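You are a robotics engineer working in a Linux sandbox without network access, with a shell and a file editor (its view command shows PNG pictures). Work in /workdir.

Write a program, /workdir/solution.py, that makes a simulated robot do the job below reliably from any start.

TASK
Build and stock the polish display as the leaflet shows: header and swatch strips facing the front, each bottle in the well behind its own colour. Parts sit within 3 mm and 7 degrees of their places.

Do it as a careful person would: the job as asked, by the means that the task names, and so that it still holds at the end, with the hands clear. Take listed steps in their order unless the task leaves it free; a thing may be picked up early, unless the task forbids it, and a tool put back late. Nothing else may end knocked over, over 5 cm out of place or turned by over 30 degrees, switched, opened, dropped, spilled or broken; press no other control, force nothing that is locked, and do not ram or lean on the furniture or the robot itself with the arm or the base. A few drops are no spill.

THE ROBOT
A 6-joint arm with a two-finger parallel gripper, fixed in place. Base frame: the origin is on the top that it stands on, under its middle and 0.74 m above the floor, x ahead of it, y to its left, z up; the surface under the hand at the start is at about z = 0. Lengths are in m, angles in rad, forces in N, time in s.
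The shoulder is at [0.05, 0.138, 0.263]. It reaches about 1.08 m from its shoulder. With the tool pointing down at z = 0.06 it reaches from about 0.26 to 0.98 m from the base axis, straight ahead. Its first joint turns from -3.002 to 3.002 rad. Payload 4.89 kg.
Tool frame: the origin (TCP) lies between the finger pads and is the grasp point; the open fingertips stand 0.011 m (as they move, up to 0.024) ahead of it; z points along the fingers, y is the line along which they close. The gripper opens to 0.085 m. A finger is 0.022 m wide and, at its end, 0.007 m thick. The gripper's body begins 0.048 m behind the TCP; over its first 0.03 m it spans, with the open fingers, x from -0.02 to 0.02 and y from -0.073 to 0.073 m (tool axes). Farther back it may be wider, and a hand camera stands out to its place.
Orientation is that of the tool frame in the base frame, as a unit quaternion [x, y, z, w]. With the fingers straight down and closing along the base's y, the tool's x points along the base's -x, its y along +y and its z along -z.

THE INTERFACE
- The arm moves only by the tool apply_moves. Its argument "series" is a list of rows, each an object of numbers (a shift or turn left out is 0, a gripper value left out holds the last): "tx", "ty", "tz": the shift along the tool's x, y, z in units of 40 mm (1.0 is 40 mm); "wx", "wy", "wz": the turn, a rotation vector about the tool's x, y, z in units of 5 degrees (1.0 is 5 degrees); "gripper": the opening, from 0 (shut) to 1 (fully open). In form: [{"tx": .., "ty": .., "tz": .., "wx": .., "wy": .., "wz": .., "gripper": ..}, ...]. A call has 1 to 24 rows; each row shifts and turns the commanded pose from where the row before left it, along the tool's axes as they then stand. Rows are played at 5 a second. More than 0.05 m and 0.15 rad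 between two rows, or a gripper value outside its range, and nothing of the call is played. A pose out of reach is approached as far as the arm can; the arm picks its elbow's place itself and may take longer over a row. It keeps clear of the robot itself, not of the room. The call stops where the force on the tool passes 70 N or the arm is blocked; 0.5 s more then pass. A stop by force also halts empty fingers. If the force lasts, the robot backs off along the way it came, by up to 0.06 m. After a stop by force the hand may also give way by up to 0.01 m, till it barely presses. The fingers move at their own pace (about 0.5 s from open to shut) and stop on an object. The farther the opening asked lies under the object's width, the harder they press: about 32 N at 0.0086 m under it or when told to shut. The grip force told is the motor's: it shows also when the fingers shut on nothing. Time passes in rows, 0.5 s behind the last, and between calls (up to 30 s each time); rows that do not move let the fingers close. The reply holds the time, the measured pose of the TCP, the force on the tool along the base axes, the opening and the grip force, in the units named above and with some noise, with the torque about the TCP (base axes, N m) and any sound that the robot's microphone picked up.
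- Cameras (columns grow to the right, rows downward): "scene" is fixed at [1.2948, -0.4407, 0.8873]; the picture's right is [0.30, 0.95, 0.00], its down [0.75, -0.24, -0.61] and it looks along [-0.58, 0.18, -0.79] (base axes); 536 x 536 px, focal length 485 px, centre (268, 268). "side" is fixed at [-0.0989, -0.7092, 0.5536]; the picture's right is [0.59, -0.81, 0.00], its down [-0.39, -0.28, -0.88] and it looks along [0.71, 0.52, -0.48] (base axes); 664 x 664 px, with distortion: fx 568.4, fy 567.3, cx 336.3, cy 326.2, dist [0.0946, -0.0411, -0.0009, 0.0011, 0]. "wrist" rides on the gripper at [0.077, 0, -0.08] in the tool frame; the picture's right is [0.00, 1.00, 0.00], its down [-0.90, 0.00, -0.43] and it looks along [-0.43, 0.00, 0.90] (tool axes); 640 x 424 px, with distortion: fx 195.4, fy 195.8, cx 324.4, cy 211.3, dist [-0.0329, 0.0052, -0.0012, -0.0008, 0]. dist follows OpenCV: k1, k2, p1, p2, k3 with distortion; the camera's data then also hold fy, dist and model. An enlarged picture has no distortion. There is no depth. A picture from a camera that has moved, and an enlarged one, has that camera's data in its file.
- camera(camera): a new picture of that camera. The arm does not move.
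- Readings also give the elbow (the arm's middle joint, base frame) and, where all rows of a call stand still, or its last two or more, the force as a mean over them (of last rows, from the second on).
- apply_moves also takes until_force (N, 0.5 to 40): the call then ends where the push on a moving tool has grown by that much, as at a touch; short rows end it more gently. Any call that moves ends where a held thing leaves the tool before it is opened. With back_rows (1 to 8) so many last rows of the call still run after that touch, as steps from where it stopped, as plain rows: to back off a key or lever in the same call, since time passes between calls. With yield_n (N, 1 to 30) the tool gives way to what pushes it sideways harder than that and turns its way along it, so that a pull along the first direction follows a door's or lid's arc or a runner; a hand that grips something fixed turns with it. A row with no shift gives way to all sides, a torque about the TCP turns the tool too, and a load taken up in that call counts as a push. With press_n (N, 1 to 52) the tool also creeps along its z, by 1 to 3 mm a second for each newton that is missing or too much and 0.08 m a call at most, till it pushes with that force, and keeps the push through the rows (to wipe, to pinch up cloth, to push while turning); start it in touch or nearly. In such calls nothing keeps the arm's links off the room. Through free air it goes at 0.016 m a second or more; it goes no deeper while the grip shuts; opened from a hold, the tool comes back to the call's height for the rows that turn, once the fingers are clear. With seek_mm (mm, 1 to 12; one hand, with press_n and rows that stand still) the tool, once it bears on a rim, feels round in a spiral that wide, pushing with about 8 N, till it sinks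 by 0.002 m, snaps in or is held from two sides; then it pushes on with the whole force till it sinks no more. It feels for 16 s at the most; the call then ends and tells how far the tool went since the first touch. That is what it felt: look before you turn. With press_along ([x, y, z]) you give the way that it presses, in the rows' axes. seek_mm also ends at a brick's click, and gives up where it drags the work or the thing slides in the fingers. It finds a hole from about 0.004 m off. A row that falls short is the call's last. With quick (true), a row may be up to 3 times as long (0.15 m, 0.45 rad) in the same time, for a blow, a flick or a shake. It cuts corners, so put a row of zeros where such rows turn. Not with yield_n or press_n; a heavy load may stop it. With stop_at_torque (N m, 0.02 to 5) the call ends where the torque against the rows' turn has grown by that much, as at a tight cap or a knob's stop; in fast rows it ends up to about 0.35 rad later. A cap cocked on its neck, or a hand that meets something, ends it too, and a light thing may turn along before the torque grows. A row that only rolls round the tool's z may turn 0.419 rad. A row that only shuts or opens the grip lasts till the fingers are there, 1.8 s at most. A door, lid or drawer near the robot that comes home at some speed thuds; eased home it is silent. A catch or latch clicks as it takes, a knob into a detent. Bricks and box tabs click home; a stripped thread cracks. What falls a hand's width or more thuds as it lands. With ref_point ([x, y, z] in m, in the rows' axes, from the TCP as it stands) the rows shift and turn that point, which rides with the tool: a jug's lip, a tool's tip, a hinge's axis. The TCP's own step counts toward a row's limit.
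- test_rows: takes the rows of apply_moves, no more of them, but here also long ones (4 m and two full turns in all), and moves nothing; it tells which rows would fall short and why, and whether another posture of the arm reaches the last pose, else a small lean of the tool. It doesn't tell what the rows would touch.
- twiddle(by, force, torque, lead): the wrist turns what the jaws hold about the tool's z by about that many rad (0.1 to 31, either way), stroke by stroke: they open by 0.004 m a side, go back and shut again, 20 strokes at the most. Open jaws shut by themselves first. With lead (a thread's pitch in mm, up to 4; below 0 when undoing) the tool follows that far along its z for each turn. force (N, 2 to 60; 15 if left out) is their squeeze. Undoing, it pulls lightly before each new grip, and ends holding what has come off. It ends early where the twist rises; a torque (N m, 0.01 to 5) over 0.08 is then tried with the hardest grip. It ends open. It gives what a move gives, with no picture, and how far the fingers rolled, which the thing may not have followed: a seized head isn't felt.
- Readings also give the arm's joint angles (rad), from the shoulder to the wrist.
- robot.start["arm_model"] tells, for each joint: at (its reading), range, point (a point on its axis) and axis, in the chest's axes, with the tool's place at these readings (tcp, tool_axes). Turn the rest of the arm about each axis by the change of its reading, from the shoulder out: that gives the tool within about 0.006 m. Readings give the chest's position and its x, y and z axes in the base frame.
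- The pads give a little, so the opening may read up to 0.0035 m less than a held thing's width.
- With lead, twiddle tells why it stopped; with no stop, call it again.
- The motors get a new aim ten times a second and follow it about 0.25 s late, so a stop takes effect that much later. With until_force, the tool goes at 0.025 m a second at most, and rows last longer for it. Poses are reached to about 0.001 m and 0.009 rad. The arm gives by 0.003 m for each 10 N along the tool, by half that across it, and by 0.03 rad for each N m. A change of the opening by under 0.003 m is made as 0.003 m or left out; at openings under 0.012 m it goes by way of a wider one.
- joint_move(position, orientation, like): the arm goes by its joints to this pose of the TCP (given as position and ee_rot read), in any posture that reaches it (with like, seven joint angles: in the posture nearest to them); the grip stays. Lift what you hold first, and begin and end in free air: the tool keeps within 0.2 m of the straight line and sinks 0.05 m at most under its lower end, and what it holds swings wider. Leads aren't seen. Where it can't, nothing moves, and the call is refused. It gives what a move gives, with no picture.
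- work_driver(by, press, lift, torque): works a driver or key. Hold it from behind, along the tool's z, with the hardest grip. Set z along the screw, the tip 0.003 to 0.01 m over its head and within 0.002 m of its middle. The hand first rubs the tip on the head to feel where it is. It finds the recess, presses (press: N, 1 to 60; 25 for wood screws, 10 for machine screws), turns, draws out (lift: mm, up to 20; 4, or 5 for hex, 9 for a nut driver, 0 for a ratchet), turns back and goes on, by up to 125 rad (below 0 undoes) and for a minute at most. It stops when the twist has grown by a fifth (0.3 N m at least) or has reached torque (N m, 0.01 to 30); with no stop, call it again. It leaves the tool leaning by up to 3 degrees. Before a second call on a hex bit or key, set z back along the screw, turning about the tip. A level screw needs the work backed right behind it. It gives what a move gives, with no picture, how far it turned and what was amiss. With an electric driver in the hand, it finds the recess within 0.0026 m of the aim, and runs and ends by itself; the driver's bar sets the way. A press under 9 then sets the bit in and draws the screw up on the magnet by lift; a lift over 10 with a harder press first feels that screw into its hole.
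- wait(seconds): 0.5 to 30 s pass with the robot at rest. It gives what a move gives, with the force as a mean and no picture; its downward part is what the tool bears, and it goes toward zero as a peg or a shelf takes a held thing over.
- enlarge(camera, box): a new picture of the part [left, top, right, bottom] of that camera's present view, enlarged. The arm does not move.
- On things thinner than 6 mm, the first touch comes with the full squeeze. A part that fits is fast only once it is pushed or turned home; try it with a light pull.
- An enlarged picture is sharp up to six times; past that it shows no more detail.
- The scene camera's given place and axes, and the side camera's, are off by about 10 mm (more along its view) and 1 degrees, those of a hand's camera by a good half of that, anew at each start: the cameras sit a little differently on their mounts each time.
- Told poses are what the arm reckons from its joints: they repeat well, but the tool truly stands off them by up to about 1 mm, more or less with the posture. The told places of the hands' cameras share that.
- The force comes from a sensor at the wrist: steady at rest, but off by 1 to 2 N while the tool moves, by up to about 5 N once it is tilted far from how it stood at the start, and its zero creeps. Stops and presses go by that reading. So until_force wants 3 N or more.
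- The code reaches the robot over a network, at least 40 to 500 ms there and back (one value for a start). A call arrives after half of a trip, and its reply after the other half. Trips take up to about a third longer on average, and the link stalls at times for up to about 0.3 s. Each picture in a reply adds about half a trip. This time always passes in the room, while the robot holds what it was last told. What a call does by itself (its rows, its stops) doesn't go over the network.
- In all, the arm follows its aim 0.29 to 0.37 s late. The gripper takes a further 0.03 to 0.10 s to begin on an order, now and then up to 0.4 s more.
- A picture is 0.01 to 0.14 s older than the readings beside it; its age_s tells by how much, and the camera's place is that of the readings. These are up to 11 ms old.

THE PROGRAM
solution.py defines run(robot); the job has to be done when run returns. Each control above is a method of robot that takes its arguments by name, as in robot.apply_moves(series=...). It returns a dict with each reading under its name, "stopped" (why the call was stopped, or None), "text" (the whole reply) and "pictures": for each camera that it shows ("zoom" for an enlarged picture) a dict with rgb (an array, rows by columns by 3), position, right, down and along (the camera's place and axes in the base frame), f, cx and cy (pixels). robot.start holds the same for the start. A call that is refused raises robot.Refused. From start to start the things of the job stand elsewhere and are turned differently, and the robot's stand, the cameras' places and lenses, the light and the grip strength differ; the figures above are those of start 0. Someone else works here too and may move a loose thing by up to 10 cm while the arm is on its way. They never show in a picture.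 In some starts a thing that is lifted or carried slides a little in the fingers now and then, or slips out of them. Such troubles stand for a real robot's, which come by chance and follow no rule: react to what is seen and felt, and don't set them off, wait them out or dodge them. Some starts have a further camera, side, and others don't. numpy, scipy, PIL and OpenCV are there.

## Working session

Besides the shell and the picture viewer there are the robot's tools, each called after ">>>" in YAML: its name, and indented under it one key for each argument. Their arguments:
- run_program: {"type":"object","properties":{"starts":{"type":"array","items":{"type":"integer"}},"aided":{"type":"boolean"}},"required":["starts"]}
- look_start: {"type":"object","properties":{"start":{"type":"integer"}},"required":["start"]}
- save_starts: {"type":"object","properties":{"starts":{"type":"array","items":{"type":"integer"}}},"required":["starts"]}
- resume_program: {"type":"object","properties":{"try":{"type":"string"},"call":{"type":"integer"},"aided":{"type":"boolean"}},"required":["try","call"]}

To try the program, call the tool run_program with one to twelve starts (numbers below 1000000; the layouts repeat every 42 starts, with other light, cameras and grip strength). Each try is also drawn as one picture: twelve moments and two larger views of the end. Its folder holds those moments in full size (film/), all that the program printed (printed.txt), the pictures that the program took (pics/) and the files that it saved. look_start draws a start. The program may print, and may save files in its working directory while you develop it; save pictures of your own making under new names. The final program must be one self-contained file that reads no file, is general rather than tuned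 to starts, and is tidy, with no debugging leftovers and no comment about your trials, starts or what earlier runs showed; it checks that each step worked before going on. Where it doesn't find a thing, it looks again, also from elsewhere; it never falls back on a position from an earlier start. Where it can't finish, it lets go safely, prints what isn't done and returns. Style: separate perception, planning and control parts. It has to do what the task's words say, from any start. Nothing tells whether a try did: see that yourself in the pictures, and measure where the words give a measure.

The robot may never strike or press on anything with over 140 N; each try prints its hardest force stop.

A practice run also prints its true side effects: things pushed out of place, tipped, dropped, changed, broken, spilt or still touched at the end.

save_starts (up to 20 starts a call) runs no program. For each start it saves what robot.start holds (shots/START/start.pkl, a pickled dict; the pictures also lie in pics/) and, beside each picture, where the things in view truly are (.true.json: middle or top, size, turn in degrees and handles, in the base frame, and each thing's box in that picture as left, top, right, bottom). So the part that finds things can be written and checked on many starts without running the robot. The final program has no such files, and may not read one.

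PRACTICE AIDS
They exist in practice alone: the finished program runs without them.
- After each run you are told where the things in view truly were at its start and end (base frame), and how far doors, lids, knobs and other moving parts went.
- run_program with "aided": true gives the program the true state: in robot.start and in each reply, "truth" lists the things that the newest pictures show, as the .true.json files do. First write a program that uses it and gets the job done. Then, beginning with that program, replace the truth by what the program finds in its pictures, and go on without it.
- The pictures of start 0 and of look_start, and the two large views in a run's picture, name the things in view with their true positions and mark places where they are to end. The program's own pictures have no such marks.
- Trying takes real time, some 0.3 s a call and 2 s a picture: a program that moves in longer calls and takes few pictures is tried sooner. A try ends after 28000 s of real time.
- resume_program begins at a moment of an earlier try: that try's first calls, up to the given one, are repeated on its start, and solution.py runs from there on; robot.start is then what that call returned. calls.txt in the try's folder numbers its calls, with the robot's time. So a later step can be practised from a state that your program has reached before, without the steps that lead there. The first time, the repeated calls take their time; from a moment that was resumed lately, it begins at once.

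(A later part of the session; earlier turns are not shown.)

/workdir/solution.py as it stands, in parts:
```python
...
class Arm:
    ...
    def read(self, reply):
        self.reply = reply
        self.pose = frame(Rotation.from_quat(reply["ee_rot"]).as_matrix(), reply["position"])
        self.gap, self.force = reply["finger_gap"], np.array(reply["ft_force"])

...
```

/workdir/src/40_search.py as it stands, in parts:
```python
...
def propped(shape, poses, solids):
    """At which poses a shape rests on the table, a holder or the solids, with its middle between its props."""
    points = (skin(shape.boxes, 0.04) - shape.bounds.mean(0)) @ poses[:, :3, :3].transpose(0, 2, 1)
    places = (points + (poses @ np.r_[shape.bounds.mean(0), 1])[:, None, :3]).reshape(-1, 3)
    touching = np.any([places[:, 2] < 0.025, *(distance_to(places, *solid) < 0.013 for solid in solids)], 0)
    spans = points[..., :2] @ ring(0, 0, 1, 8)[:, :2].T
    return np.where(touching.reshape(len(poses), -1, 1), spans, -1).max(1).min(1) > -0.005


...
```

```bash
cd /workdir; sed -i 's/\.max(1)\.min(1) > -0\.005/.max(1).min(1) > -0.015/' src/40_search.py; python build.py hooks.py hooks5.py; python -c "
import ast;ast.parse(open('solution.py').read())"
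```

```text
(no output)
```

>>> run_program:
  starts: [1,4,13,14,17,20,29,36]
  aided: true

```text
start 1: the program ran to its end; ended at 500 s after 302 calls; force stops 0; side effects: none; picture: runs/026_start1/film.png
truly, at the start (base frame, m): display base middle [0.573, -0.257, 0.01], turned -1.0 degrees; stepped side middle [0.882, -0.258, 0.061], turned -3.0 degrees; display tier middle [0.941, -0.481, 0.023], turned 12.0 degrees; stepped side middle [0.978, -0.317, 0.061], turned -3.0 degrees; display tier middle [0.924, -0.381, 0.023], turned -3.0 degrees; header panel middle [0.935, -0.209, 0.065], turned -3.0 degrees; red lacquer bottle middle [0.173, -0.24, 0.042], turned 10.0 degrees; pink lacquer bottle middle [0.327, -0.214, 0.042], turned 10.0 degrees; orange lacquer bottle middle [0.287, -0.44, 0.042], turned 10.0 degrees; yellow lacquer bottle middle [0.197, -0.382, 0.042], turned 10.0 degrees; cream swatch strip middle [0.573, -0.41, 0.017], turned 4.0 degrees; purple lacquer bottle middle [0.363, -0.427, 0.042], turned 10.0 degrees; blue lacquer bottle middle [0.274, -0.369, 0.042], turned 10.0 degrees; teal lacquer bottle middle [0.185, -0.311, 0.042], turned 10.0 degrees; green lacquer bottle middle [0.262, -0.298, 0.042], turned 10.0 degrees; silver swatch strip middle [0.578, -0.478, 0.017], turned 4.0 degrees
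truly, at the end (base frame, m): display base middle [0.573, -0.257, 0.01], turned -1.0 degrees; stepped side middle [0.462, -0.227, 0.063], turned 89.0 degrees; display tier middle [0.574, -0.212, 0.097], turned -1.0 degrees; stepped side middle [0.686, -0.231, 0.063], turned 89.0 degrees; display tier middle [0.574, -0.267, 0.062], turned -1.0 degrees; header panel middle [0.935, -0.209, 0.065], turned -3.0 degrees; red lacquer bottle middle [0.173, -0.24, 0.042], turned 10.0 degrees; pink lacquer bottle middle [0.327, -0.214, 0.042], turned 10.0 degrees; orange lacquer bottle middle [0.287, -0.44, 0.042], turned 10.0 degrees; yellow lacquer bottle middle [0.197, -0.382, 0.042], turned 10.0 degrees; cream swatch strip middle [0.573, -0.41, 0.017], turned 4.0 degrees; purple lacquer bottle middle [0.363, -0.427, 0.042], turned 10.0 degrees; blue lacquer bottle middle [0.274, -0.369, 0.042], turned 10.0 degrees; teal lacquer bottle middle [0.185, -0.311, 0.042], turned 10.0 degrees; green lacquer bottle middle [0.262, -0.298, 0.042], turned 10.0 degrees; silver swatch strip middle [0.578, -0.478, 0.017], turned 4.0 degrees
right side: it is not in the fingers
middle tier: it is not in the fingers
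middle tier: it is not in the fingers
top tier: it is not in the fingers
Stopped: so far only
Not done: bottom strip

start 4: the program ran to its end; ended at 628 s after 285 calls; force stops 0; side effects: none; picture: runs/026_start4/film.png
truly, at the start (base frame, m): display base middle [0.623, -0.196, 0.01], turned -3.0 degrees; stepped side middle [0.915, -0.219, 0.061], turned -3.0 degrees; display tier middle [0.956, -0.424, 0.023], turned -3.0 degrees; stepped side middle [1.012, -0.276, 0.061], turned -3.0 degrees; display tier middle [0.926, -0.331, 0.023], turned -7.0 degrees; header panel middle [0.967, -0.168, 0.065], turned -3.0 degrees; red lacquer bottle middle [0.201, -0.166, 0.042], turned 1.0 degrees; pink lacquer bottle middle [0.368, -0.169, 0.042], turned 59.0 degrees; orange lacquer bottle middle [0.282, -0.381, 0.042], turned 1.0 degrees; yellow lacquer bottle middle [0.203, -0.31, 0.042], turned 1.0 degrees; cream swatch strip middle [0.617, -0.35, 0.017], turned -8.0 degrees; purple lacquer bottle middle [0.36, -0.38, 0.042], turned 1.0 degrees; blue lacquer bottle middle [0.281, -0.309, 0.042], turned 1.0 degrees; teal lacquer bottle middle [0.202, -0.238, 0.042], turned 1.0 degrees; green lacquer bottle middle [0.28, -0.237, 0.042], turned 1.0 degrees; silver swatch strip middle [0.607, -0.417, 0.017], turned -8.0 degrees
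truly, at the end (base frame, m): display base middle [0.623, -0.196, 0.01], turned -3.0 degrees; stepped side middle [0.513, -0.161, 0.063], turned 87.0 degrees; display tier middle [0.956, -0.424, 0.023], turned -3.0 degrees; stepped side middle [0.724, -0.276, 0.024], turned -155.0 degrees; display tier middle [0.926, -0.331, 0.023], turned -7.0 degrees; header panel middle [0.968, -0.157, 0.064], turned -3.0 degrees; red lacquer bottle middle [0.201, -0.166, 0.042], turned 1.0 degrees; pink lacquer bottle middle [0.368, -0.169, 0.042], turned 59.0 degrees; orange lacquer bottle middle [0.282, -0.381, 0.042], turned 1.0 degrees; yellow lacquer bottle middle [0.203, -0.31, 0.042], turned 1.0 degrees; cream swatch strip middle [0.617, -0.35, 0.017], turned -8.0 degrees; purple lacquer bottle middle [0.36, -0.38, 0.042], turned 1.0 degrees; blue lacquer bottle middle [0.281, -0.309, 0.042], turned 1.0 degrees; teal lacquer bottle middle [0.202, -0.238, 0.042], turned 1.0 degrees; green lacquer bottle middle [0.28, -0.237, 0.042], turned 1.0 degrees; silver swatch strip middle [0.607, -0.417, 0.017], turned -8.0 degrees
right side: it is not in the fingers
right side: there is no way to take it
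right side: there is no way to take it
right side: there is no way to take it
right side: there is no way to take it
right side: there is no way to take it
right side: there is no way to take it
right side: there is no way to take it
right side: there is no way to take it
Stopped: strict
Not done: right side

start 13: the program ran to its end; ended at 1265 s after 582 calls; force stops 0; side effects: none; picture: runs/026_start13/film.png
truly, at the start (base frame, m): display base middle [0.639, -0.217, 0.01], turned 6.0 degrees; stepped side middle [0.9, -0.209, 0.061], turned 2.0 degrees; display tier middle [0.956, -0.41, 0.023], turned 2.0 degrees; stepped side middle [1.002, -0.259, 0.061], turned 2.0 degrees; display tier middle [0.923, -0.343, 0.023], turned 2.0 degrees; header panel middle [0.949, -0.155, 0.065], turned 2.0 degrees; red lacquer bottle middle [0.254, -0.163, 0.042], turned 0.0 degrees; pink lacquer bottle middle [0.41, -0.162, 0.042], turned 0.0 degrees; orange lacquer bottle middle [0.334, -0.378, 0.042], turned 0.0 degrees; yellow lacquer bottle middle [0.255, -0.307, 0.042], turned 0.0 degrees; cream swatch strip middle [0.64, -0.359, 0.017], turned 0.0 degrees; purple lacquer bottle middle [0.412, -0.378, 0.042], turned 0.0 degrees; blue lacquer bottle middle [0.333, -0.306, 0.042], turned 0.0 degrees; teal lacquer bottle middle [0.255, -0.235, 0.042], turned 0.0 degrees; green lacquer bottle middle [0.333, -0.234, 0.042], turned 0.0 degrees; silver swatch strip middle [0.64, -0.427, 0.017], turned 0.0 degrees
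truly, at the end (base frame, m): display base middle [0.639, -0.216, 0.01], turned 6.0 degrees; stepped side middle [0.524, -0.201, 0.063], turned 96.0 degrees; display tier middle [0.633, -0.17, 0.097], turned 6.0 degrees; stepped side middle [0.747, -0.176, 0.063], turned 96.0 degrees; display tier middle [0.66, -0.355, 0.019], turned 6.0 degrees; header panel middle [0.949, -0.155, 0.065], turned 2.0 degrees; red lacquer bottle middle [0.254, -0.163, 0.042], turned 0.0 degrees; pink lacquer bottle middle [0.41, -0.162, 0.042], turned 0.0 degrees; orange lacquer bottle middle [0.334, -0.378, 0.042], turned 0.0 degrees; yellow lacquer bottle middle [0.255, -0.307, 0.042], turned 0.0 degrees; cream swatch strip middle [0.641, -0.371, 0.014], turned 0.0 degrees; purple lacquer bottle middle [0.412, -0.378, 0.042], turned 0.0 degrees; blue lacquer bottle middle [0.333, -0.306, 0.042], turned 0.0 degrees; teal lacquer bottle middle [0.255, -0.235, 0.042], turned 0.0 degrees; green lacquer bottle middle [0.333, -0.234, 0.042], turned 0.0 degrees; silver swatch strip middle [0.64, -0.427, 0.017], turned 0.0 degrees
left side: it is not in the fingers
middle tier: it is not in the fingers
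Stopped: strict
Not done: middle tier

start 14: the program ran to its end; ended at 1354 s after 553 calls; force stops 0; side effects: none; picture: runs/026_start14/film.png
truly, at the start (base frame, m): display base middle [0.664, -0.213, 0.01], turned -6.0 degrees; stepped side middle [0.931, -0.22, 0.061], turned 6.0 degrees; display tier middle [1.002, -0.417, 0.023], turned 6.0 degrees; stepped side middle [1.036, -0.262, 0.061], turned 6.0 degrees; display tier middle [0.993, -0.334, 0.023], turned 6.0 degrees; header panel middle [0.976, -0.162, 0.065], turned 6.0 degrees; red lacquer bottle middle [0.294, -0.183, 0.042], turned -5.0 degrees; pink lacquer bottle middle [0.45, -0.195, 0.042], turned -5.0 degrees; orange lacquer bottle middle [0.355, -0.404, 0.042], turned -5.0 degrees; yellow lacquer bottle middle [0.283, -0.326, 0.042], turned -5.0 degrees; cream swatch strip middle [0.684, -0.361, 0.017], turned -1.0 degrees; purple lacquer bottle middle [0.432, -0.41, 0.042], turned -5.0 degrees; blue lacquer bottle middle [0.36, -0.332, 0.042], turned -5.0 degrees; teal lacquer bottle middle [0.288, -0.254, 0.042], turned -5.0 degrees; green lacquer bottle middle [0.366, -0.26, 0.042], turned -5.0 degrees; silver swatch strip middle [0.683, -0.429, 0.017], turned -1.0 degrees
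truly, at the end (base frame, m): display base middle [0.664, -0.213, 0.01], turned -6.0 degrees; stepped side middle [0.556, -0.173, 0.063], turned 84.0 degrees; display tier middle [0.668, -0.167, 0.097], turned -6.0 degrees; stepped side middle [0.778, -0.196, 0.063], turned 84.0 degrees; display tier middle [0.739, -0.329, 0.025], turned -14.0 degrees; header panel middle [0.976, -0.162, 0.065], turned 6.0 degrees; red lacquer bottle middle [0.294, -0.183, 0.042], turned -5.0 degrees; pink lacquer bottle middle [0.45, -0.195, 0.042], turned -5.0 degrees; orange lacquer bottle middle [0.355, -0.404, 0.042], turned -5.0 degrees; yellow lacquer bottle middle [0.283, -0.326, 0.042], turned -5.0 degrees; cream swatch strip middle [0.684, -0.366, 0.016], turned -1.0 degrees; purple lacquer bottle middle [0.432, -0.41, 0.042], turned -5.0 degrees; blue lacquer bottle middle [0.36, -0.332, 0.042], turned -5.0 degrees; teal lacquer bottle middle [0.288, -0.254, 0.042], turned -5.0 degrees; green lacquer bottle middle [0.366, -0.26, 0.042], turned -5.0 degrees; silver swatch strip middle [0.683, -0.429, 0.017], turned -1.0 degrees
left side: it is not in the fingers
middle tier: it is not in the fingers
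top tier: it was moved
Stopped: strict
Not done: middle tier

start 17: the program ran to its end; ended at 578 s after 268 calls; force stops 0; side effects: none; picture: runs/026_start17/film.png
truly, at the start (base frame, m): display base middle [0.502, 0.149, 0.01], turned 47.0 degrees; stepped side middle [0.732, 0.371, 0.061], turned 45.0 degrees; display tier middle [0.91, 0.262, 0.023], turned 45.0 degrees; stepped side middle [0.84, 0.404, 0.061], turned 45.0 degrees; display tier middle [0.852, 0.321, 0.023], turned 45.0 degrees; header panel middle [0.73, 0.444, 0.065], turned 45.0 degrees; red lacquer bottle middle [0.219, -0.119, 0.042], turned 43.0 degrees; pink lacquer bottle middle [0.333, -0.013, 0.042], turned 43.0 degrees; orange lacquer bottle middle [0.424, -0.224, 0.042], turned 43.0 degrees; yellow lacquer bottle middle [0.317, -0.224, 0.042], turned 43.0 degrees; cream swatch strip middle [0.645, 0.079, 0.017], turned 46.0 degrees; purple lacquer bottle middle [0.481, -0.171, 0.042], turned 43.0 degrees; blue lacquer bottle middle [0.375, -0.171, 0.042], turned 43.0 degrees; teal lacquer bottle middle [0.268, -0.172, 0.042], turned 43.0 degrees; green lacquer bottle middle [0.325, -0.118, 0.042], turned 43.0 degrees; silver swatch strip middle [0.694, 0.032, 0.017], turned 46.0 degrees
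truly, at the end (base frame, m): display base middle [0.502, 0.149, 0.01], turned 47.0 degrees; stepped side middle [0.405, 0.087, 0.063], turned 137.0 degrees; display tier middle [0.91, 0.262, 0.023], turned 45.0 degrees; stepped side middle [0.607, 0.326, 0.004], turned 138.0 degrees; display tier middle [0.852, 0.321, 0.023], turned 45.0 degrees; header panel middle [0.73, 0.444, 0.065], turned 45.0 degrees; red lacquer bottle middle [0.219, -0.119, 0.042], turned 43.0 degrees; pink lacquer bottle middle [0.333, -0.013, 0.042], turned 43.0 degrees; orange lacquer bottle middle [0.424, -0.224, 0.042], turned 43.0 degrees; yellow lacquer bottle middle [0.317, -0.224, 0.042], turned 43.0 degrees; cream swatch strip middle [0.645, 0.079, 0.017], turned 46.0 degrees; purple lacquer bottle middle [0.481, -0.171, 0.042], turned 43.0 degrees; blue lacquer bottle middle [0.375, -0.171, 0.042], turned 43.0 degrees; teal lacquer bottle middle [0.268, -0.172, 0.042], turned 43.0 degrees; green lacquer bottle middle [0.325, -0.118, 0.042], turned 43.0 degrees; silver swatch strip middle [0.694, 0.032, 0.017], turned 46.0 degrees
right side: it is not in the fingers
right side: there is no way to take it
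right side: there is no way to take it
right side: there is no way to take it
right side: there is no way to take it
right side: there is no way to take it
right side: there is no way to take it
right side: there is no way to take it
right side: there is no way to take it
Stopped: strict
Not done: right side

start 20: the program ran to its end; ended at 962 s after 307 calls; force stops 0; side effects: none; picture: runs/026_start20/film.png
truly, at the start (base frame, m): display base middle [0.58, -0.228, 0.01], turned 0.0 degrees; stepped side middle [0.871, -0.204, 0.061], turned -1.0 degrees; display tier middle [0.918, -0.408, 0.023], turned -1.0 degrees; stepped side middle [0.97, -0.258, 0.061], turned -1.0 degrees; display tier middle [0.867, -0.321, 0.023], turned 177.0 degrees; header panel middle [0.922, -0.152, 0.065], turned -1.0 degrees; red lacquer bottle middle [0.211, -0.166, 0.042], turned -1.0 degrees; pink lacquer bottle middle [0.367, -0.168, 0.042], turned -1.0 degrees; orange lacquer bottle middle [0.286, -0.383, 0.042], turned -1.0 degrees; yellow lacquer bottle middle [0.209, -0.31, 0.042], turned -1.0 degrees; cream swatch strip middle [0.59, -0.359, 0.017], turned 0.0 degrees; purple lacquer bottle middle [0.364, -0.384, 0.042], turned -1.0 degrees; blue lacquer bottle middle [0.287, -0.311, 0.042], turned -1.0 degrees; teal lacquer bottle middle [0.21, -0.238, 0.042], turned -1.0 degrees; green lacquer bottle middle [0.288, -0.239, 0.042], turned -1.0 degrees; silver swatch strip middle [0.59, -0.427, 0.017], turned 0.0 degrees
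truly, at the end (base frame, m): display base middle [0.58, -0.228, 0.01], turned 0.0 degrees; stepped side middle [0.468, -0.2, 0.063], turned 90.0 degrees; display tier middle [0.918, -0.408, 0.023], turned -1.0 degrees; stepped side middle [0.777, -0.114, 0.017], turned 106.0 degrees; display tier middle [0.867, -0.321, 0.023], turned 177.0 degrees; header panel middle [0.923, -0.164, 0.064], turned -1.0 degrees; red lacquer bottle middle [0.211, -0.166, 0.042], turned -1.0 degrees; pink lacquer bottle middle [0.367, -0.168, 0.042], turned -1.0 degrees; orange lacquer bottle middle [0.286, -0.383, 0.042], turned -1.0 degrees; yellow lacquer bottle middle [0.209, -0.31, 0.042], turned -1.0 degrees; cream swatch strip middle [0.59, -0.359, 0.017], turned 0.0 degrees; purple lacquer bottle middle [0.364, -0.384, 0.042], turned -1.0 degrees; blue lacquer bottle middle [0.287, -0.311, 0.042], turned -1.0 degrees; teal lacquer bottle middle [0.21, -0.238, 0.042], turned -1.0 degrees; green lacquer bottle middle [0.288, -0.239, 0.042], turned -1.0 degrees; silver swatch strip middle [0.59, -0.427, 0.017], turned 0.0 degrees
right side: it is not in the fingers
Stopped: strict
Not done: right side

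start 29: the program ran to its end; ended at 580 s after 269 calls; force stops 0; side effects: none; picture: runs/026_start29/film.png
truly, at the start (base frame, m): display base middle [0.636, -0.198, 0.01], turned -175.0 degrees; stepped side middle [0.921, -0.206, 0.061], turned -5.0 degrees; display tier middle [0.983, -0.426, 0.023], turned 174.0 degrees; stepped side middle [1.015, -0.268, 0.061], turned -5.0 degrees; display tier middle [0.98, -0.323, 0.023], turned 175.0 degrees; header panel middle [0.975, -0.158, 0.065], turned -5.0 degrees; red lacquer bottle middle [0.234, -0.182, 0.042], turned 0.0 degrees; pink lacquer bottle middle [0.39, -0.182, 0.042], turned 0.0 degrees; orange lacquer bottle middle [0.311, -0.398, 0.042], turned 0.0 degrees; yellow lacquer bottle middle [0.233, -0.326, 0.042], turned 0.0 degrees; cream swatch strip middle [0.633, -0.353, 0.017], turned 1.0 degrees; purple lacquer bottle middle [0.389, -0.398, 0.042], turned 0.0 degrees; blue lacquer bottle middle [0.311, -0.326, 0.042], turned 0.0 degrees; teal lacquer bottle middle [0.234, -0.254, 0.042], turned 0.0 degrees; green lacquer bottle middle [0.312, -0.254, 0.042], turned 0.0 degrees; silver swatch strip middle [0.635, -0.421, 0.017], turned 1.0 degrees
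truly, at the end (base frame, m): display base middle [0.636, -0.198, 0.01], turned -175.0 degrees; stepped side middle [0.847, -0.282, 0.032], turned -137.0 degrees; display tier middle [0.983, -0.426, 0.023], turned 174.0 degrees; stepped side middle [0.527, -0.235, 0.063], turned -85.0 degrees; display tier middle [0.98, -0.323, 0.023], turned 175.0 degrees; header panel middle [0.975, -0.158, 0.065], turned -5.0 degrees; red lacquer bottle middle [0.234, -0.182, 0.042], turned 0.0 degrees; pink lacquer bottle middle [0.39, -0.182, 0.042], turned 0.0 degrees; orange lacquer bottle middle [0.311, -0.398, 0.042], turned 0.0 degrees; yellow lacquer bottle middle [0.233, -0.326, 0.042], turned 0.0 degrees; cream swatch strip middle [0.633, -0.353, 0.017], turned 1.0 degrees; purple lacquer bottle middle [0.389, -0.398, 0.042], turned 0.0 degrees; blue lacquer bottle middle [0.311, -0.326, 0.042], turned 0.0 degrees; teal lacquer bottle middle [0.234, -0.254, 0.042], turned 0.0 degrees; green lacquer bottle middle [0.312, -0.254, 0.042], turned 0.0 degrees; silver swatch strip middle [0.635, -0.421, 0.017], turned 1.0 degrees
left side: it is not in the fingers
left side: there is no way to take it
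left side: there is no way to take it
left side: there is no way to take it
left side: there is no way to take it
left side: there is no way to take it
left side: there is no way to take it
left side: there is no way to take it
left side: there is no way to take it
Stopped: strict
Not done: left side

start 36: the program ran to its end; ended at 1014 s after 351 calls; force stops 0; side effects: none; picture: runs/026_start36/film.png
truly, at the start (base frame, m): display base middle [0.581, -0.252, 0.01], turned 9.0 degrees; stepped side middle [0.843, -0.255, 0.061], turned -4.0 degrees; display tier middle [0.88, -0.46, 0.023], turned -4.0 degrees; stepped side middle [0.94, -0.314, 0.061], turned -4.0 degrees; display tier middle [0.885, -0.378, 0.023], turned -4.0 degrees; header panel middle [0.897, -0.205, 0.065], turned -4.0 degrees; red lacquer bottle middle [0.164, -0.232, 0.042], turned -2.0 degrees; pink lacquer bottle middle [0.32, -0.239, 0.042], turned -2.0 degrees; orange lacquer bottle middle [0.233, -0.451, 0.042], turned -2.0 degrees; yellow lacquer bottle middle [0.158, -0.376, 0.042], turned -2.0 degrees; cream swatch strip middle [0.605, -0.407, 0.017], turned -1.0 degrees; purple lacquer bottle middle [0.311, -0.454, 0.042], turned -2.0 degrees; blue lacquer bottle middle [0.236, -0.379, 0.042], turned -2.0 degrees; teal lacquer bottle middle [0.161, -0.304, 0.042], turned -2.0 degrees; green lacquer bottle middle [0.239, -0.307, 0.042], turned -2.0 degrees; silver swatch strip middle [0.604, -0.475, 0.017], turned -1.0 degrees
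truly, at the end (base frame, m): display base middle [0.581, -0.252, 0.01], turned 9.0 degrees; stepped side middle [0.466, -0.243, 0.063], turned 100.0 degrees; display tier middle [0.88, -0.46, 0.023], turned -4.0 degrees; stepped side middle [0.838, -0.234, 0.062], turned 8.0 degrees; display tier middle [0.885, -0.378, 0.023], turned -4.0 degrees; header panel middle [0.898, -0.193, 0.064], turned -4.0 degrees; red lacquer bottle middle [0.164, -0.232, 0.042], turned -2.0 degrees; pink lacquer bottle middle [0.32, -0.239, 0.042], turned -2.0 degrees; orange lacquer bottle middle [0.233, -0.451, 0.042], turned -2.0 degrees; yellow lacquer bottle middle [0.158, -0.376, 0.042], turned -2.0 degrees; cream swatch strip middle [0.605, -0.407, 0.017], turned -1.0 degrees; purple lacquer bottle middle [0.311, -0.454, 0.042], turned -2.0 degrees; blue lacquer bottle middle [0.236, -0.379, 0.042], turned -2.0 degrees; teal lacquer bottle middle [0.161, -0.304, 0.042], turned -2.0 degrees; green lacquer bottle middle [0.239, -0.307, 0.042], turned -2.0 degrees; silver swatch strip middle [0.604, -0.475, 0.017], turned -1.0 degrees
left side: it is not in the fingers
right side: it is not in the fingers
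Stopped: strict
Not done: right side
```

```bash
cd /workdir; for s in 1 4 13 14; do echo == $s; sed -n '/HOOK mode/,$p' runs/026_start$s/log.txt | grep -v "truth\|display (\|play \|in hand\|confirm" | cut -c1-200 | awk '!/SETBACK.*no way/ || !n++' | head -48; done
```

```text
== 1
 115 #28 HOOK mode 11
 115 #28 pick left side (882.1 -257.7 3.9 | -3.4 -0.3 0.7) grasp (1.8 0.0 95.6 | 0.0 -5.0 180.0) 0.0
 166 #36   down (-0.1 -0.2 -0.5 | 0.2 0.2 0.2) [-0.1 -0.5  0.8] [0.05, -0.02, 0.0] stopped in row 16:
 170 #40   seated (0.2 -0.3 -0.3 | 0.1 -0.1 -0.1) 0.62 [-0.25  0.43  0.14]
 170 #40 pick right side (978.2 -317.8 3.9 | -3.5 -0.1 0.0) grasp (-4.5 0.0 97.0 | 0.0 -20.0 180.0) 0.0
 189 #44 HOOK drop right side 0.55
 199 #44   LOST at (808.9 -265.5 153.6 | 50.1 0.0 -0.2) 0.0 None
 202 #44 SETBACK right side it is not in the fingers (805.4 -268.7 300.6 | 50.1 -20.1 -180.0) 0.0221
 207 #44     TRUTH elsewhere stepped side [0.808, -0.266, 0.073] 50.0 0
 211 #46 zone [ 0.81 -0.27  0.21] ['side'] [('side', 0.56)]
 251 #50   study side (808.5 -265.7 16.0 | 49.9 -0.1 -0.0) 0.5977 True None
 251 #50   found again side (808.5 -265.7 16.0 | 49.9 -0.1 -0.0) 0.6 None None
 251 #50   seated (-32.4 -123.7 9.8 | -39.0 -0.1 -0.1) 0.58 [  9.97 128.15  39.02]
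 251 #50 pick right side (808.5 -265.7 16.0 | 49.9 -0.1 -0.0) grasp (1.8 0.0 95.6 | 0.0 -5.0 180.0) 0.0
 283 #58   down (-0.2 0.2 -0.1 | -0.1 0.1 0.2) [0.3 0.1 1. ] [0.12, -0.03, 0.0] stopped in row 16:
 287 #62   seated (-0.6 -0.1 -0.2 | -0.1 -0.2 -0.0) 0.61 [0.03 0.75 0.21]
 287 #62 pick middle tier (924.0 -381.9 16.1 | -3.6 -0.0 0.0) grasp (-3.6 0.0 23.8 | 0.0 -10.0 180.0) 0.0
 306 #63   LOST at (924.0 -381.9 45.5 | -3.2 -0.0 -0.3) 0.0 stopped in row 4: the held thing left the tool; the commanded pose is now the measured one
 309 #63 SETBACK middle tier it is not in the fingers (920.5 -381.5 120.6 | -3.2 -10.1 179.7) 0.0611
 313 #64   below (-0.4 -1.0 0.1 | 0.9 0.1 0.5) True 0.63
 313 #64   seated (352.6 -109.1 -39.6 | -1.6 0.1 0.5) 0.63 [-39.14 371.22   1.69]
 313 #64 pick middle tier (923.7 -382.4 15.9 | -2.7 0.1 0.5) grasp (-3.6 0.0 23.8 | 0.0 -10.0 180.0) 0.0
 327 #65   LOST at (924.2 -381.4 45.2 | -2.5 0.1 0.4) 0.03 stopped in row 4: the held thing left the tool; the commanded pose is now the measured one
 330 #65 SETBACK middle tier it is not in the fingers (920.4 -381.7 118.9 | -2.6 -9.9 -179.5) 0.0617
 334 #66   below (-0.5 -0.6 -0.1 | 0.1 -0.1 0.2) True 0.63
 334 #66   seated (352.5 -108.8 -39.8 | -1.4 -0.1 0.8) 0.63 [-39.33 371.09   1.62]
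 334 #66 pick middle tier (923.6 -382.1 15.6 | -2.5 -0.1 0.8) grasp (-3.6 0.0 23.8 | 0.0 -10.0 180.0) 0.0
 368 #74   down (0.5 0.5 -0.3 | 0.1 0.0 0.1) [-1.7  1.2  9.5] [0.26, 0.29, -0.04] 
 373 #78   seated (0.6 0.2 -0.6 | -0.1 -0.1 0.1) 0.7 [-0.39  0.86  0.18]
 373 #78 pick top tier (941.1 -482.0 15.8 | 11.7 -0.0 0.1) grasp (-11.9 0.0 24.8 | 0.0 -35.0 180.0) 0.0
 392 #82 HOOK drop top tier 0.5
 402 #82   LOST at (740.9 -334.7 132.6 | 4.8 -0.3 0.1) 0.0 None
 405 #82 SETBACK top tier it is not in the fingers (729.7 -335.3 206.6 | 4.5 -35.4 179.8) 0.0607
 414 #84 zone [ 0.74 -0.33  0.14] ['tier'] [('tier', 0.59), ('tier', 0.42)]
 454 #88   study tier (740.7 -335.3 19.0 | 4.2 1.4 0.1) 0.6417 True None
 454 #88   found again tier (740.7 -335.3 19.0 | 4.2 1.4 0.1) 0.64 None None
 454 #88   seated (168.5 -121.2 -71.3 | 5.2 1.4 0.1) 0.63 [-68.32 219.55   5.41]
 454 #88 pick top tier (740.7 -335.3 19.0 | 4.2 1.4 0.1) grasp (0.0 0.0 22.2 | 0.0 0.0 180.0) 0.0
 488 #96   down (0.3 -0.4 0.1 | 0.0 -0.1 0.1) [-0.9  0.6  7.9] [0.25, 0.11, 0.0] 
 493 #100   seated (-0.0 -0.5 -0.3 | -0.3 -0.1 0.1) 0.66 [-0.12  0.59  0.3 ]
 493 #100 STOPPED so far only
 500 #100 END ['bottom strip', 'middle strip', 'top strip', 'bottle 1 of the bottom row', 'bottle 2 of the bottom row', 'bottle 3 of the bottom row', 'bottle 4 of the bottom row', 'bottle 1 of the mid
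== 4
 115 #28 HOOK mode 259
 115 #28 pick left side (915.8 -216.2 4.2 | -2.1 -0.3 1.6) grasp (13.8 0.0 97.6 | 0.0 -5.0 180.0) 0.0
 163 #36   down (-0.4 -0.4 -0.4 | 0.1 -0.1 -0.0) [ 0.  -0.2  8.6] [0.43, 0.19, 0.16] 
 168 #40   seated (-0.3 -0.0 -0.3 | -0.0 -0.2 -0.1) 0.63 [-0.05  0.56  0.2 ]
 168 #40 pick right side (1012.7 -276.0 3.8 | -2.8 -0.2 -0.3) grasp (-6.5 0.0 97.1 | 0.0 -25.0 180.0) 0.0
 186 #44 HOOK drop right side 0.55
 195 #44   LOST at (852.0 -214.3 153.3 | 49.6 -0.2 0.0) 0.0 None
 198 #44 SETBACK right side it is not in the fingers (848.2 -219.5 300.4 | 49.9 -25.1 -180.0) 0.022
 204 #44     TRUTH elsewhere stepped side [0.724, -0.276, 0.024] -155.0 90
 204 #44     TRUTH tilt stepped side [0.724, -0.276, 0.024] -155.0 90
 204 #44     TRUTH tilt header panel [0.968, -0.157, 0.064] -3.0 12
 208 #46 zone [ 0.85 -0.21  0.21] ['side', 'header'] [('header', 0.51), ('header', 0.41), ('side', 0.62), ('side', 0.36), ('side', 0.36)]
 249 #50   study side (699.6 -223.4 24.2 | -154.7 -0.1 -90.4) 0.6258 True None
 249 #50   found again side (699.6 -223.4 24.2 | -154.7 -0.1 -90.4) 0.63 None None
 261 #54   print [0.02 0.4 ]
 261 #54   study header (967.9 -166.1 8.7 | -2.5 -0.1 -11.3) 0.3876 True None
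 271 #58   print [0.13 0.25]
 271 #58   study header (968.1 -136.9 1.8 | -2.5 0.0 2.7) 0.4522 True None
 271 #58   found again header (968.1 -136.9 1.8 | -2.5 0.0 2.7) 0.45 None None
 271 #58   seated (-52.6 34.1 18.1 | 118.6 -0.1 -90.4) 0.6 [ 22.18 110.17 137.78]
 271 #58 SETBACK right side there is no way to take it (898.4 -299.3 158.7 | 0.2 -8.1 -179.9) 0.022
 281 #60 zone [ 0.72 -0.27  0.02] ['side'] [('side', 0.63)]
 320 #64   study side (699.7 -223.5 24.0 | -154.6 -0.1 -90.5) 0.641 True None
 320 #64   found again side (699.7 -223.5 24.0 | -154.6 -0.1 -90.5) 0.64 None None
 320 #64   seated (-52.6 34.0 17.9 | 118.6 -0.1 -90.5) 0.6 [ 22.02 110.25 137.81]
 331 #66 zone [ 0.72 -0.27  0.02] ['side'] [('side', 0.64), ('side', 0.36)]
 371 #70   study side (699.5 -223.4 24.2 | -154.6 -0.1 -90.5) 0.6358 True None
 371 #70   found again side (699.5 -223.4 24.2 | -154.6 -0.1 -90.5) 0.64 None None
 371 #70   seated (-52.6 34.2 18.1 | 118.6 -0.1 -90.5) 0.6 [ 22.17 110.16 137.81]
 381 #72 zone [ 0.72 -0.27  0.02] ['side'] [('side', 0.63), ('side', 0.38)]
 421 #76   study side (699.4 -223.6 24.2 | -154.6 -0.2 -90.5) 0.6308 True None
 421 #76   found again side (699.4 -223.6 24.2 | -154.6 -0.2 -90.5) 0.63 None None
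 421 #76   seated (-52.7 34.2 18.1 | 118.6 -0.1 -90.5) 0.6 [ 22.23 110.29 137.79]
 432 #78 zone [ 0.72 -0.28  0.02] ['side'] [('side', 0.63), ('side', 0.38), ('side', 0.35)]
 472 #82   study side (699.4 -223.6 24.1 | -154.6 -0.1 -90.5) 0.6379 True None
 472 #82   found again side (699.4 -223.6 24.1 | -154.6 -0.1 -90.5) 0.64 None None
 472 #82   seated (-52.8 34.3 18.0 | 118.6 -0.1 -90.5) 0.6 [ 22.14 110.32 137.81]
 482 #84 zone [ 0.72 -0.28  0.02] ['side'] [('side', 0.64)]
 522 #88   study side (699.5 -223.5 24.2 | -154.6 -0.1 -90.5) 0.6379 True None
 522 #88   found again side (699.5 -223.5 24.2 | -154.6 -0.1 -90.5) 0.64 None None
 522 #88   seated (-52.7 34.2 18.1 | 118.6 -0.1 -90.5) 0.6 [ 22.21 110.2  137.81]
 532 #90 zone [ 0.72 -0.27  0.02] ['side'] [('side', 0.63), ('side', 0.36)]
 572 #94   study side (699.5 -223.5 24.2 | -154.6 -0.1 -90.5) 0.6416 True None
 572 #94   found again side (699.5 -223.5 24.2 | -154.6 -0.1 -90.5) 0.64 None None
 572 #94   seated (-52.7 34.1 18.1 | 118.6 -0.1 -90.5) 0.6 [ 22.2  110.2  137.83]
 583 #96 zone [ 0.72 -0.27  0.02] ['side'] [('side', 0.64), ('side', 0.39)]
 622 #100   study side (699.5 -223.6 24.2 | -154.6 -0.1 -90.5) 0.6339 True None
 622 #100   found again side (699.5 -223.6 24.2 | -154.6 -0.1 -90.5) 0.63 None None
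== 13
 148 #35 HOOK mode 308
 148 #35 pick left side (900.6 -207.1 3.5 | 2.6 -0.1 1.5) grasp (16.0 0.0 96.8 | 0.0 0.0 180.0) 0.0
 168 #39 HOOK drop left side 0.75
 177 #39   LOST at (603.7 -203.4 103.6 | 52.9 0.1 -0.2) 0.0 None
 180 #39 SETBACK left side it is not in the fingers (612.9 -190.6 249.7 | 52.7 0.3 180.0) 0.0221
 184 #39     TRUTH elsewhere stepped side [0.603, -0.204, 0.077] 53.0 0
 188 #41 zone [ 0.6  -0.2   0.16] ['side'] [('side', 0.63)]
 222 #45   study side (603.4 -203.7 19.7 | 52.7 -0.1 -0.0) 0.6006 True None
 222 #45   found again side (603.4 -203.7 19.7 | 52.7 -0.1 -0.0) 0.6 None None
 222 #45   seated (-11.1 -78.2 13.7 | -43.6 -0.2 -0.0) 0.53 [13.87 80.03 43.61]
 222 #45 pick left side (603.4 -203.7 19.7 | 52.7 -0.1 -0.0) grasp (1.8 0.0 95.6 | 0.0 -5.0 180.0) 0.0
 251 #53   down (0.1 0.1 -0.6 | 0.2 -0.0 -0.1) [-0.1 -0.3  0. ] [0.0, -0.13, -0.01] stopped in row 16:
 256 #57   seated (0.1 -0.0 -0.4 | 0.0 -0.1 -0.2) 0.61 [-0.28  0.46  0.21]
 256 #57 pick right side (1002.3 -258.7 3.3 | 1.9 -0.1 0.4) grasp (-4.5 0.0 97.0 | 0.0 -20.0 180.0) 0.0
 290 #65   down (-0.2 -0.4 -0.3 | -0.2 -0.2 0.1) [-2.4  1.7  9.3] [-0.01, 0.01, 0.05] 
 296 #69   seated (-0.0 -0.4 -0.2 | -0.1 -0.2 -0.2) 0.6 [0.08 0.37 0.3 ]
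 296 #69 pick middle tier (923.7 -343.9 15.7 | 2.2 -0.1 0.1) grasp (-3.6 0.0 23.8 | 0.0 -10.0 180.0) 0.0
 314 #73 HOOK drop middle tier 1.1
 325 #73   LOST at (641.8 -240.4 110.5 | 6.3 -0.1 0.1) 0.0 None
 328 #73 SETBACK middle tier it is not in the fingers (637.3 -240.4 186.7 | 6.2 -10.3 179.9) 0.0616
 332 #73     TRUTH tilt cream swatch strip [0.641, -0.371, 0.014] 0.0 77
 336 #75   below (-0.6 0.3 -0.5 | 0.3 0.2 1.4) False 0.06
 345 #77 zone [ 0.64 -0.24  0.12] ['tier', 'strip', 'fallen strip', 'strip', 'fallen strip'] [('strip', 0.61), ('strip', 0.59), ('strip', 0.57), ('strip', 0.53)]
 392 #82   print [0.01 0.04]
 392 #82   study strip (626.8 -326.6 1.1 | -174.4 0.6 -6.8) 0.2413 False [-1.22 -1.26 -1.27]
 410 #87   print [0.11 0.08]
 410 #87   study strip (640.0 -404.7 2.3 | 0.1 1.5 -0.0) 0.3626 False [-1.34 -1.39 -1.42]
 431 #92   print [0.01 0.47]
 431 #92   study strip (640.7 -398.3 13.4 | 6.1 0.5 -37.0) 0.2811 False [-0.7  -0.75 -0.85]
 441 #94 zone [ 0.64 -0.24  0.12] ['tier', 'strip', 'fallen strip', 'strip', 'fallen strip'] [('tier', 0.38), ('strip', 0.74), ('strip', 0.63), ('strip', 0.53), ('strip', 0.52), ('strip', 0.51)]
 486 #99   print [0.15 0.1 ]
 486 #99   study strip (640.3 -401.6 1.2 | -0.0 -0.2 7.7) 0.4641 False [-1.34 -1.43 -1.66]
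 502 #104   print [0.03 0.16]
 502 #104   study strip (699.6 -65.7 2.7 | -6.4 -0.1 19.5) 0.319 False [-0.38 -0.39 -0.42]
 523 #109   print [0.   0.11]
 523 #109   study strip (631.7 -389.0 8.0 | 5.6 1.2 -9.3) 0.2935 False [-0.54 -0.58 -0.69]
 541 #114   print [0.25 0.05]
 541 #114   study strip (668.7 -334.2 5.7 | -174.1 0.1 21.5) 0.2708 False [nan nan nan]
 550 #116 zone [ 0.65 -0.35  0.  ] ['tier', 'fallen strip', 'fallen strip'] []
 588 #118 zone [ 0.32 -0.35  0.  ] ['tier', 'fallen strip', 'fallen strip'] [('tier', 0.48), ('tier', 0.38)]
 630 #120 zone [ 0.98 -0.28 -0.  ] ['tier', 'fallen strip', 'fallen strip'] [('tier', 0.53)]
 668 #122 zone [ 0.62 -0.07  0.  ] ['tier', 'fallen strip', 'fallen strip'] []
 713 #124 zone [ 0.29 -0.05  0.  ] ['tier', 'fallen strip', 'fallen strip'] [('tier', 0.41)]
 754 #126 zone [ 0.94  0.02 -0.  ] ['tier', 'fallen strip', 'fallen strip'] [('tier', 0.44)]
 754 #126 pick top tier (956.8 -411.0 15.7 | 1.7 -0.0 0.1) grasp (-8.8 0.0 24.9 | 0.0 -25.0 180.0) 0.0
 830 #138   down (0.4 -1.2 0.2 | 0.0 -0.8 -0.1) [-0.2 -3.6  9.8] [0.08, -0.11, 0.06] 
 835 #142   seated (-0.0 0.5 -0.3 | -0.1 -0.0 0.2) 0.63 [-0.24  0.61  0.18]
 844 #144   below (-0.4 0.6 0.9 | -0.3 -0.8 2.5) False 0.07
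== 14
 128 #28 HOOK mode 258
 128 #28 pick left side (933.0 -219.9 4.5 | 5.8 -0.3 -0.3) grasp (1.8 0.0 95.6 | 0.0 -5.0 180.0) 0.0
 159 #32 HOOK drop left side 0.55
 169 #32   LOST at (693.4 -189.4 154.8 | 55.2 0.3 0.1) 0.0 None
 172 #32 SETBACK left side it is not in the fingers (694.2 -188.4 300.0 | 55.1 -4.6 -179.8) 0.022
 178 #32     TRUTH elsewhere stepped side [0.598, -0.153, 0.024] 79.0 90
 178 #32     TRUTH tilt stepped side [0.598, -0.153, 0.024] 79.0 90
 183 #34 zone [ 0.69 -0.19  0.21] ['side'] [('side', 0.6), ('side', 0.37), ('side', 0.37)]
 227 #38   study side (655.3 -163.4 24.4 | 79.2 -0.2 -90.3) 0.5904 True None
 227 #38   found again side (655.3 -163.4 24.4 | 79.2 -0.2 -90.3) 0.59 None None
 227 #38   seated (19.8 -96.7 17.7 | -4.8 -0.2 -90.3) 0.56 [21.97 61.34 90.37]
 227 #38 pick left side (655.3 -163.4 24.4 | 79.2 -0.2 -90.3) grasp (56.0 -23.1 107.4 | 90.0 -75.0 180.0) 0.0
 268 #46   down (-0.6 -0.1 -0.4 | 0.2 -0.2 0.3) [-2.  -1.5  3.2] [-0.04, -0.42, -0.22] stopped in row 16:
 273 #50   seated (0.2 -0.8 -0.4 | -0.1 -0.2 -0.1) 0.6 [-0.16  0.76  0.28]
 273 #50 pick right side (1037.9 -262.0 4.5 | 5.9 -0.3 -0.1) grasp (-8.4 0.0 96.9 | 0.0 -30.0 180.0) 0.0
 318 #58   down (-0.1 -0.8 -0.2 | 0.2 -0.3 -0.4) [-0.1  1.   8.9] [-0.1, 0.02, -0.14] 
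 323 #62   seated (0.1 -0.2 -0.1 | -0.0 -0.1 -0.1) 0.59 [-0.06  0.18  0.08]
 323 #62 pick middle tier (994.9 -334.0 17.0 | 5.9 -0.1 -0.2) grasp (-8.8 0.0 24.9 | 0.0 -25.0 180.0) 0.0
 344 #66 HOOK drop middle tier 0.7
 355 #66   LOST at (746.7 -251.1 115.3 | -2.9 0.1 -0.1) 0.0 None
 358 #66 SETBACK middle tier it is not in the fingers (737.2 -250.1 192.1 | -2.8 -25.2 179.3) 0.0616
 363 #66     TRUTH tilt cream swatch strip [0.684, -0.366, 0.016] -1.0 33
 368 #68 zone [ 0.75 -0.25  0.12] ['tier', 'strip', 'fallen strip'] [('strip', 0.76), ('strip', 0.59), ('strip', 0.57), ('strip', 0.53), ('strip', 0.48), ('fallen strip', 0.6)]
 409 #72   study fallen strip (596.5 -384.2 20.9 | 89.0 -9.7 89.7) 0.3346 True None
 429 #77   print [0.25 0.02]
 429 #77   study strip (702.0 -363.4 7.2 | 166.3 -1.6 33.4) 0.3719 False [nan nan nan]
 450 #82   print [0.54 0.06]
 450 #82   study strip (685.7 -358.8 6.0 | -1.0 -0.1 33.8) 0.5943 False [-1.32 -1.38 -1.51]
 464 #84 zone [ 0.75 -0.25  0.12] ['tier', 'strip', 'fallen strip'] [('tier', 0.41), ('strip', 0.75), ('strip', 0.59), ('strip', 0.55), ('strip', 0.55), ('strip', 0.54)]
 506 #88   study fallen strip (774.2 -387.6 21.4 | -91.0 10.4 90.2) 0.3733 True None
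 528 #93   print [0.25 0.27]
 528 #93   study strip (718.1 -363.3 5.2 | -13.6 1.6 -22.9) 0.3337 False [-0.86 -0.88 -0.93]
 548 #98   print [0.1  0.04]
 548 #98   study strip (710.4 -373.5 1.4 | -1.0 -0.2 -1.8) 0.4154 False [-1.3  -1.4  -1.41]
 560 #100 zone [ 0.65 -0.34  0.  ] ['tier', 'fallen strip'] [('tier', 0.42), ('fallen strip', 0.55)]
 596 #103   study tier (837.3 -317.9 28.5 | 95.1 1.5 57.0) 0.2639 True None
 608 #105 zone [ 0.33 -0.28  0.  ] ['tier', 'fallen strip'] []
 650 #107 zone [ 0.98 -0.35  0.  ] ['tier', 'fallen strip'] [('tier', 0.55), ('fallen strip', 0.57), ('fallen strip', 0.53)]
 692 #111   study fallen strip (856.4 -372.7 20.5 | -103.6 2.0 88.4) 0.3154 True None
 702 #113 zone [ 0.68 -0.06  0.  ] ['tier', 'fallen strip'] [('tier', 0.43), ('tier', 0.43)]
 743 #115 zone [0.36 0.02 0.  ] ['tier', 'fallen strip'] [('tier', 0.43)]
 786 #117 zone [ 1.01 -0.05  0.  ] ['tier', 'fallen strip'] [('tier', 0.49)]
 786 #117 pick top tier (1003.4 -416.7 17.0 | 5.9 -0.1 -0.1) grasp (-31.9 0.0 24.8 | 0.0 -35.0 180.0) 0.0
 824 #118 SETBACK top tier it was moved (972.5 -420.4 73.8 | 6.2 -35.0 179.5) 0.0612
 834 #120 zone [ 1.   -0.42  0.02] ['tier'] [('tier', 0.6)]
 843 #123   study tier (1009.9 -386.8 16.7 | 5.6 -0.1 -0.1) 0.6155 True None
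 843 #123   found again tier (1009.9 -386.8 16.7 | 5.6 -0.1 -0.1) 0.62 None None
 843 #123   seated (361.0 -184.1 -74.0 | 11.5 -0.1 -0.1) 0.61 [-73.77 411.95  11.51]
```

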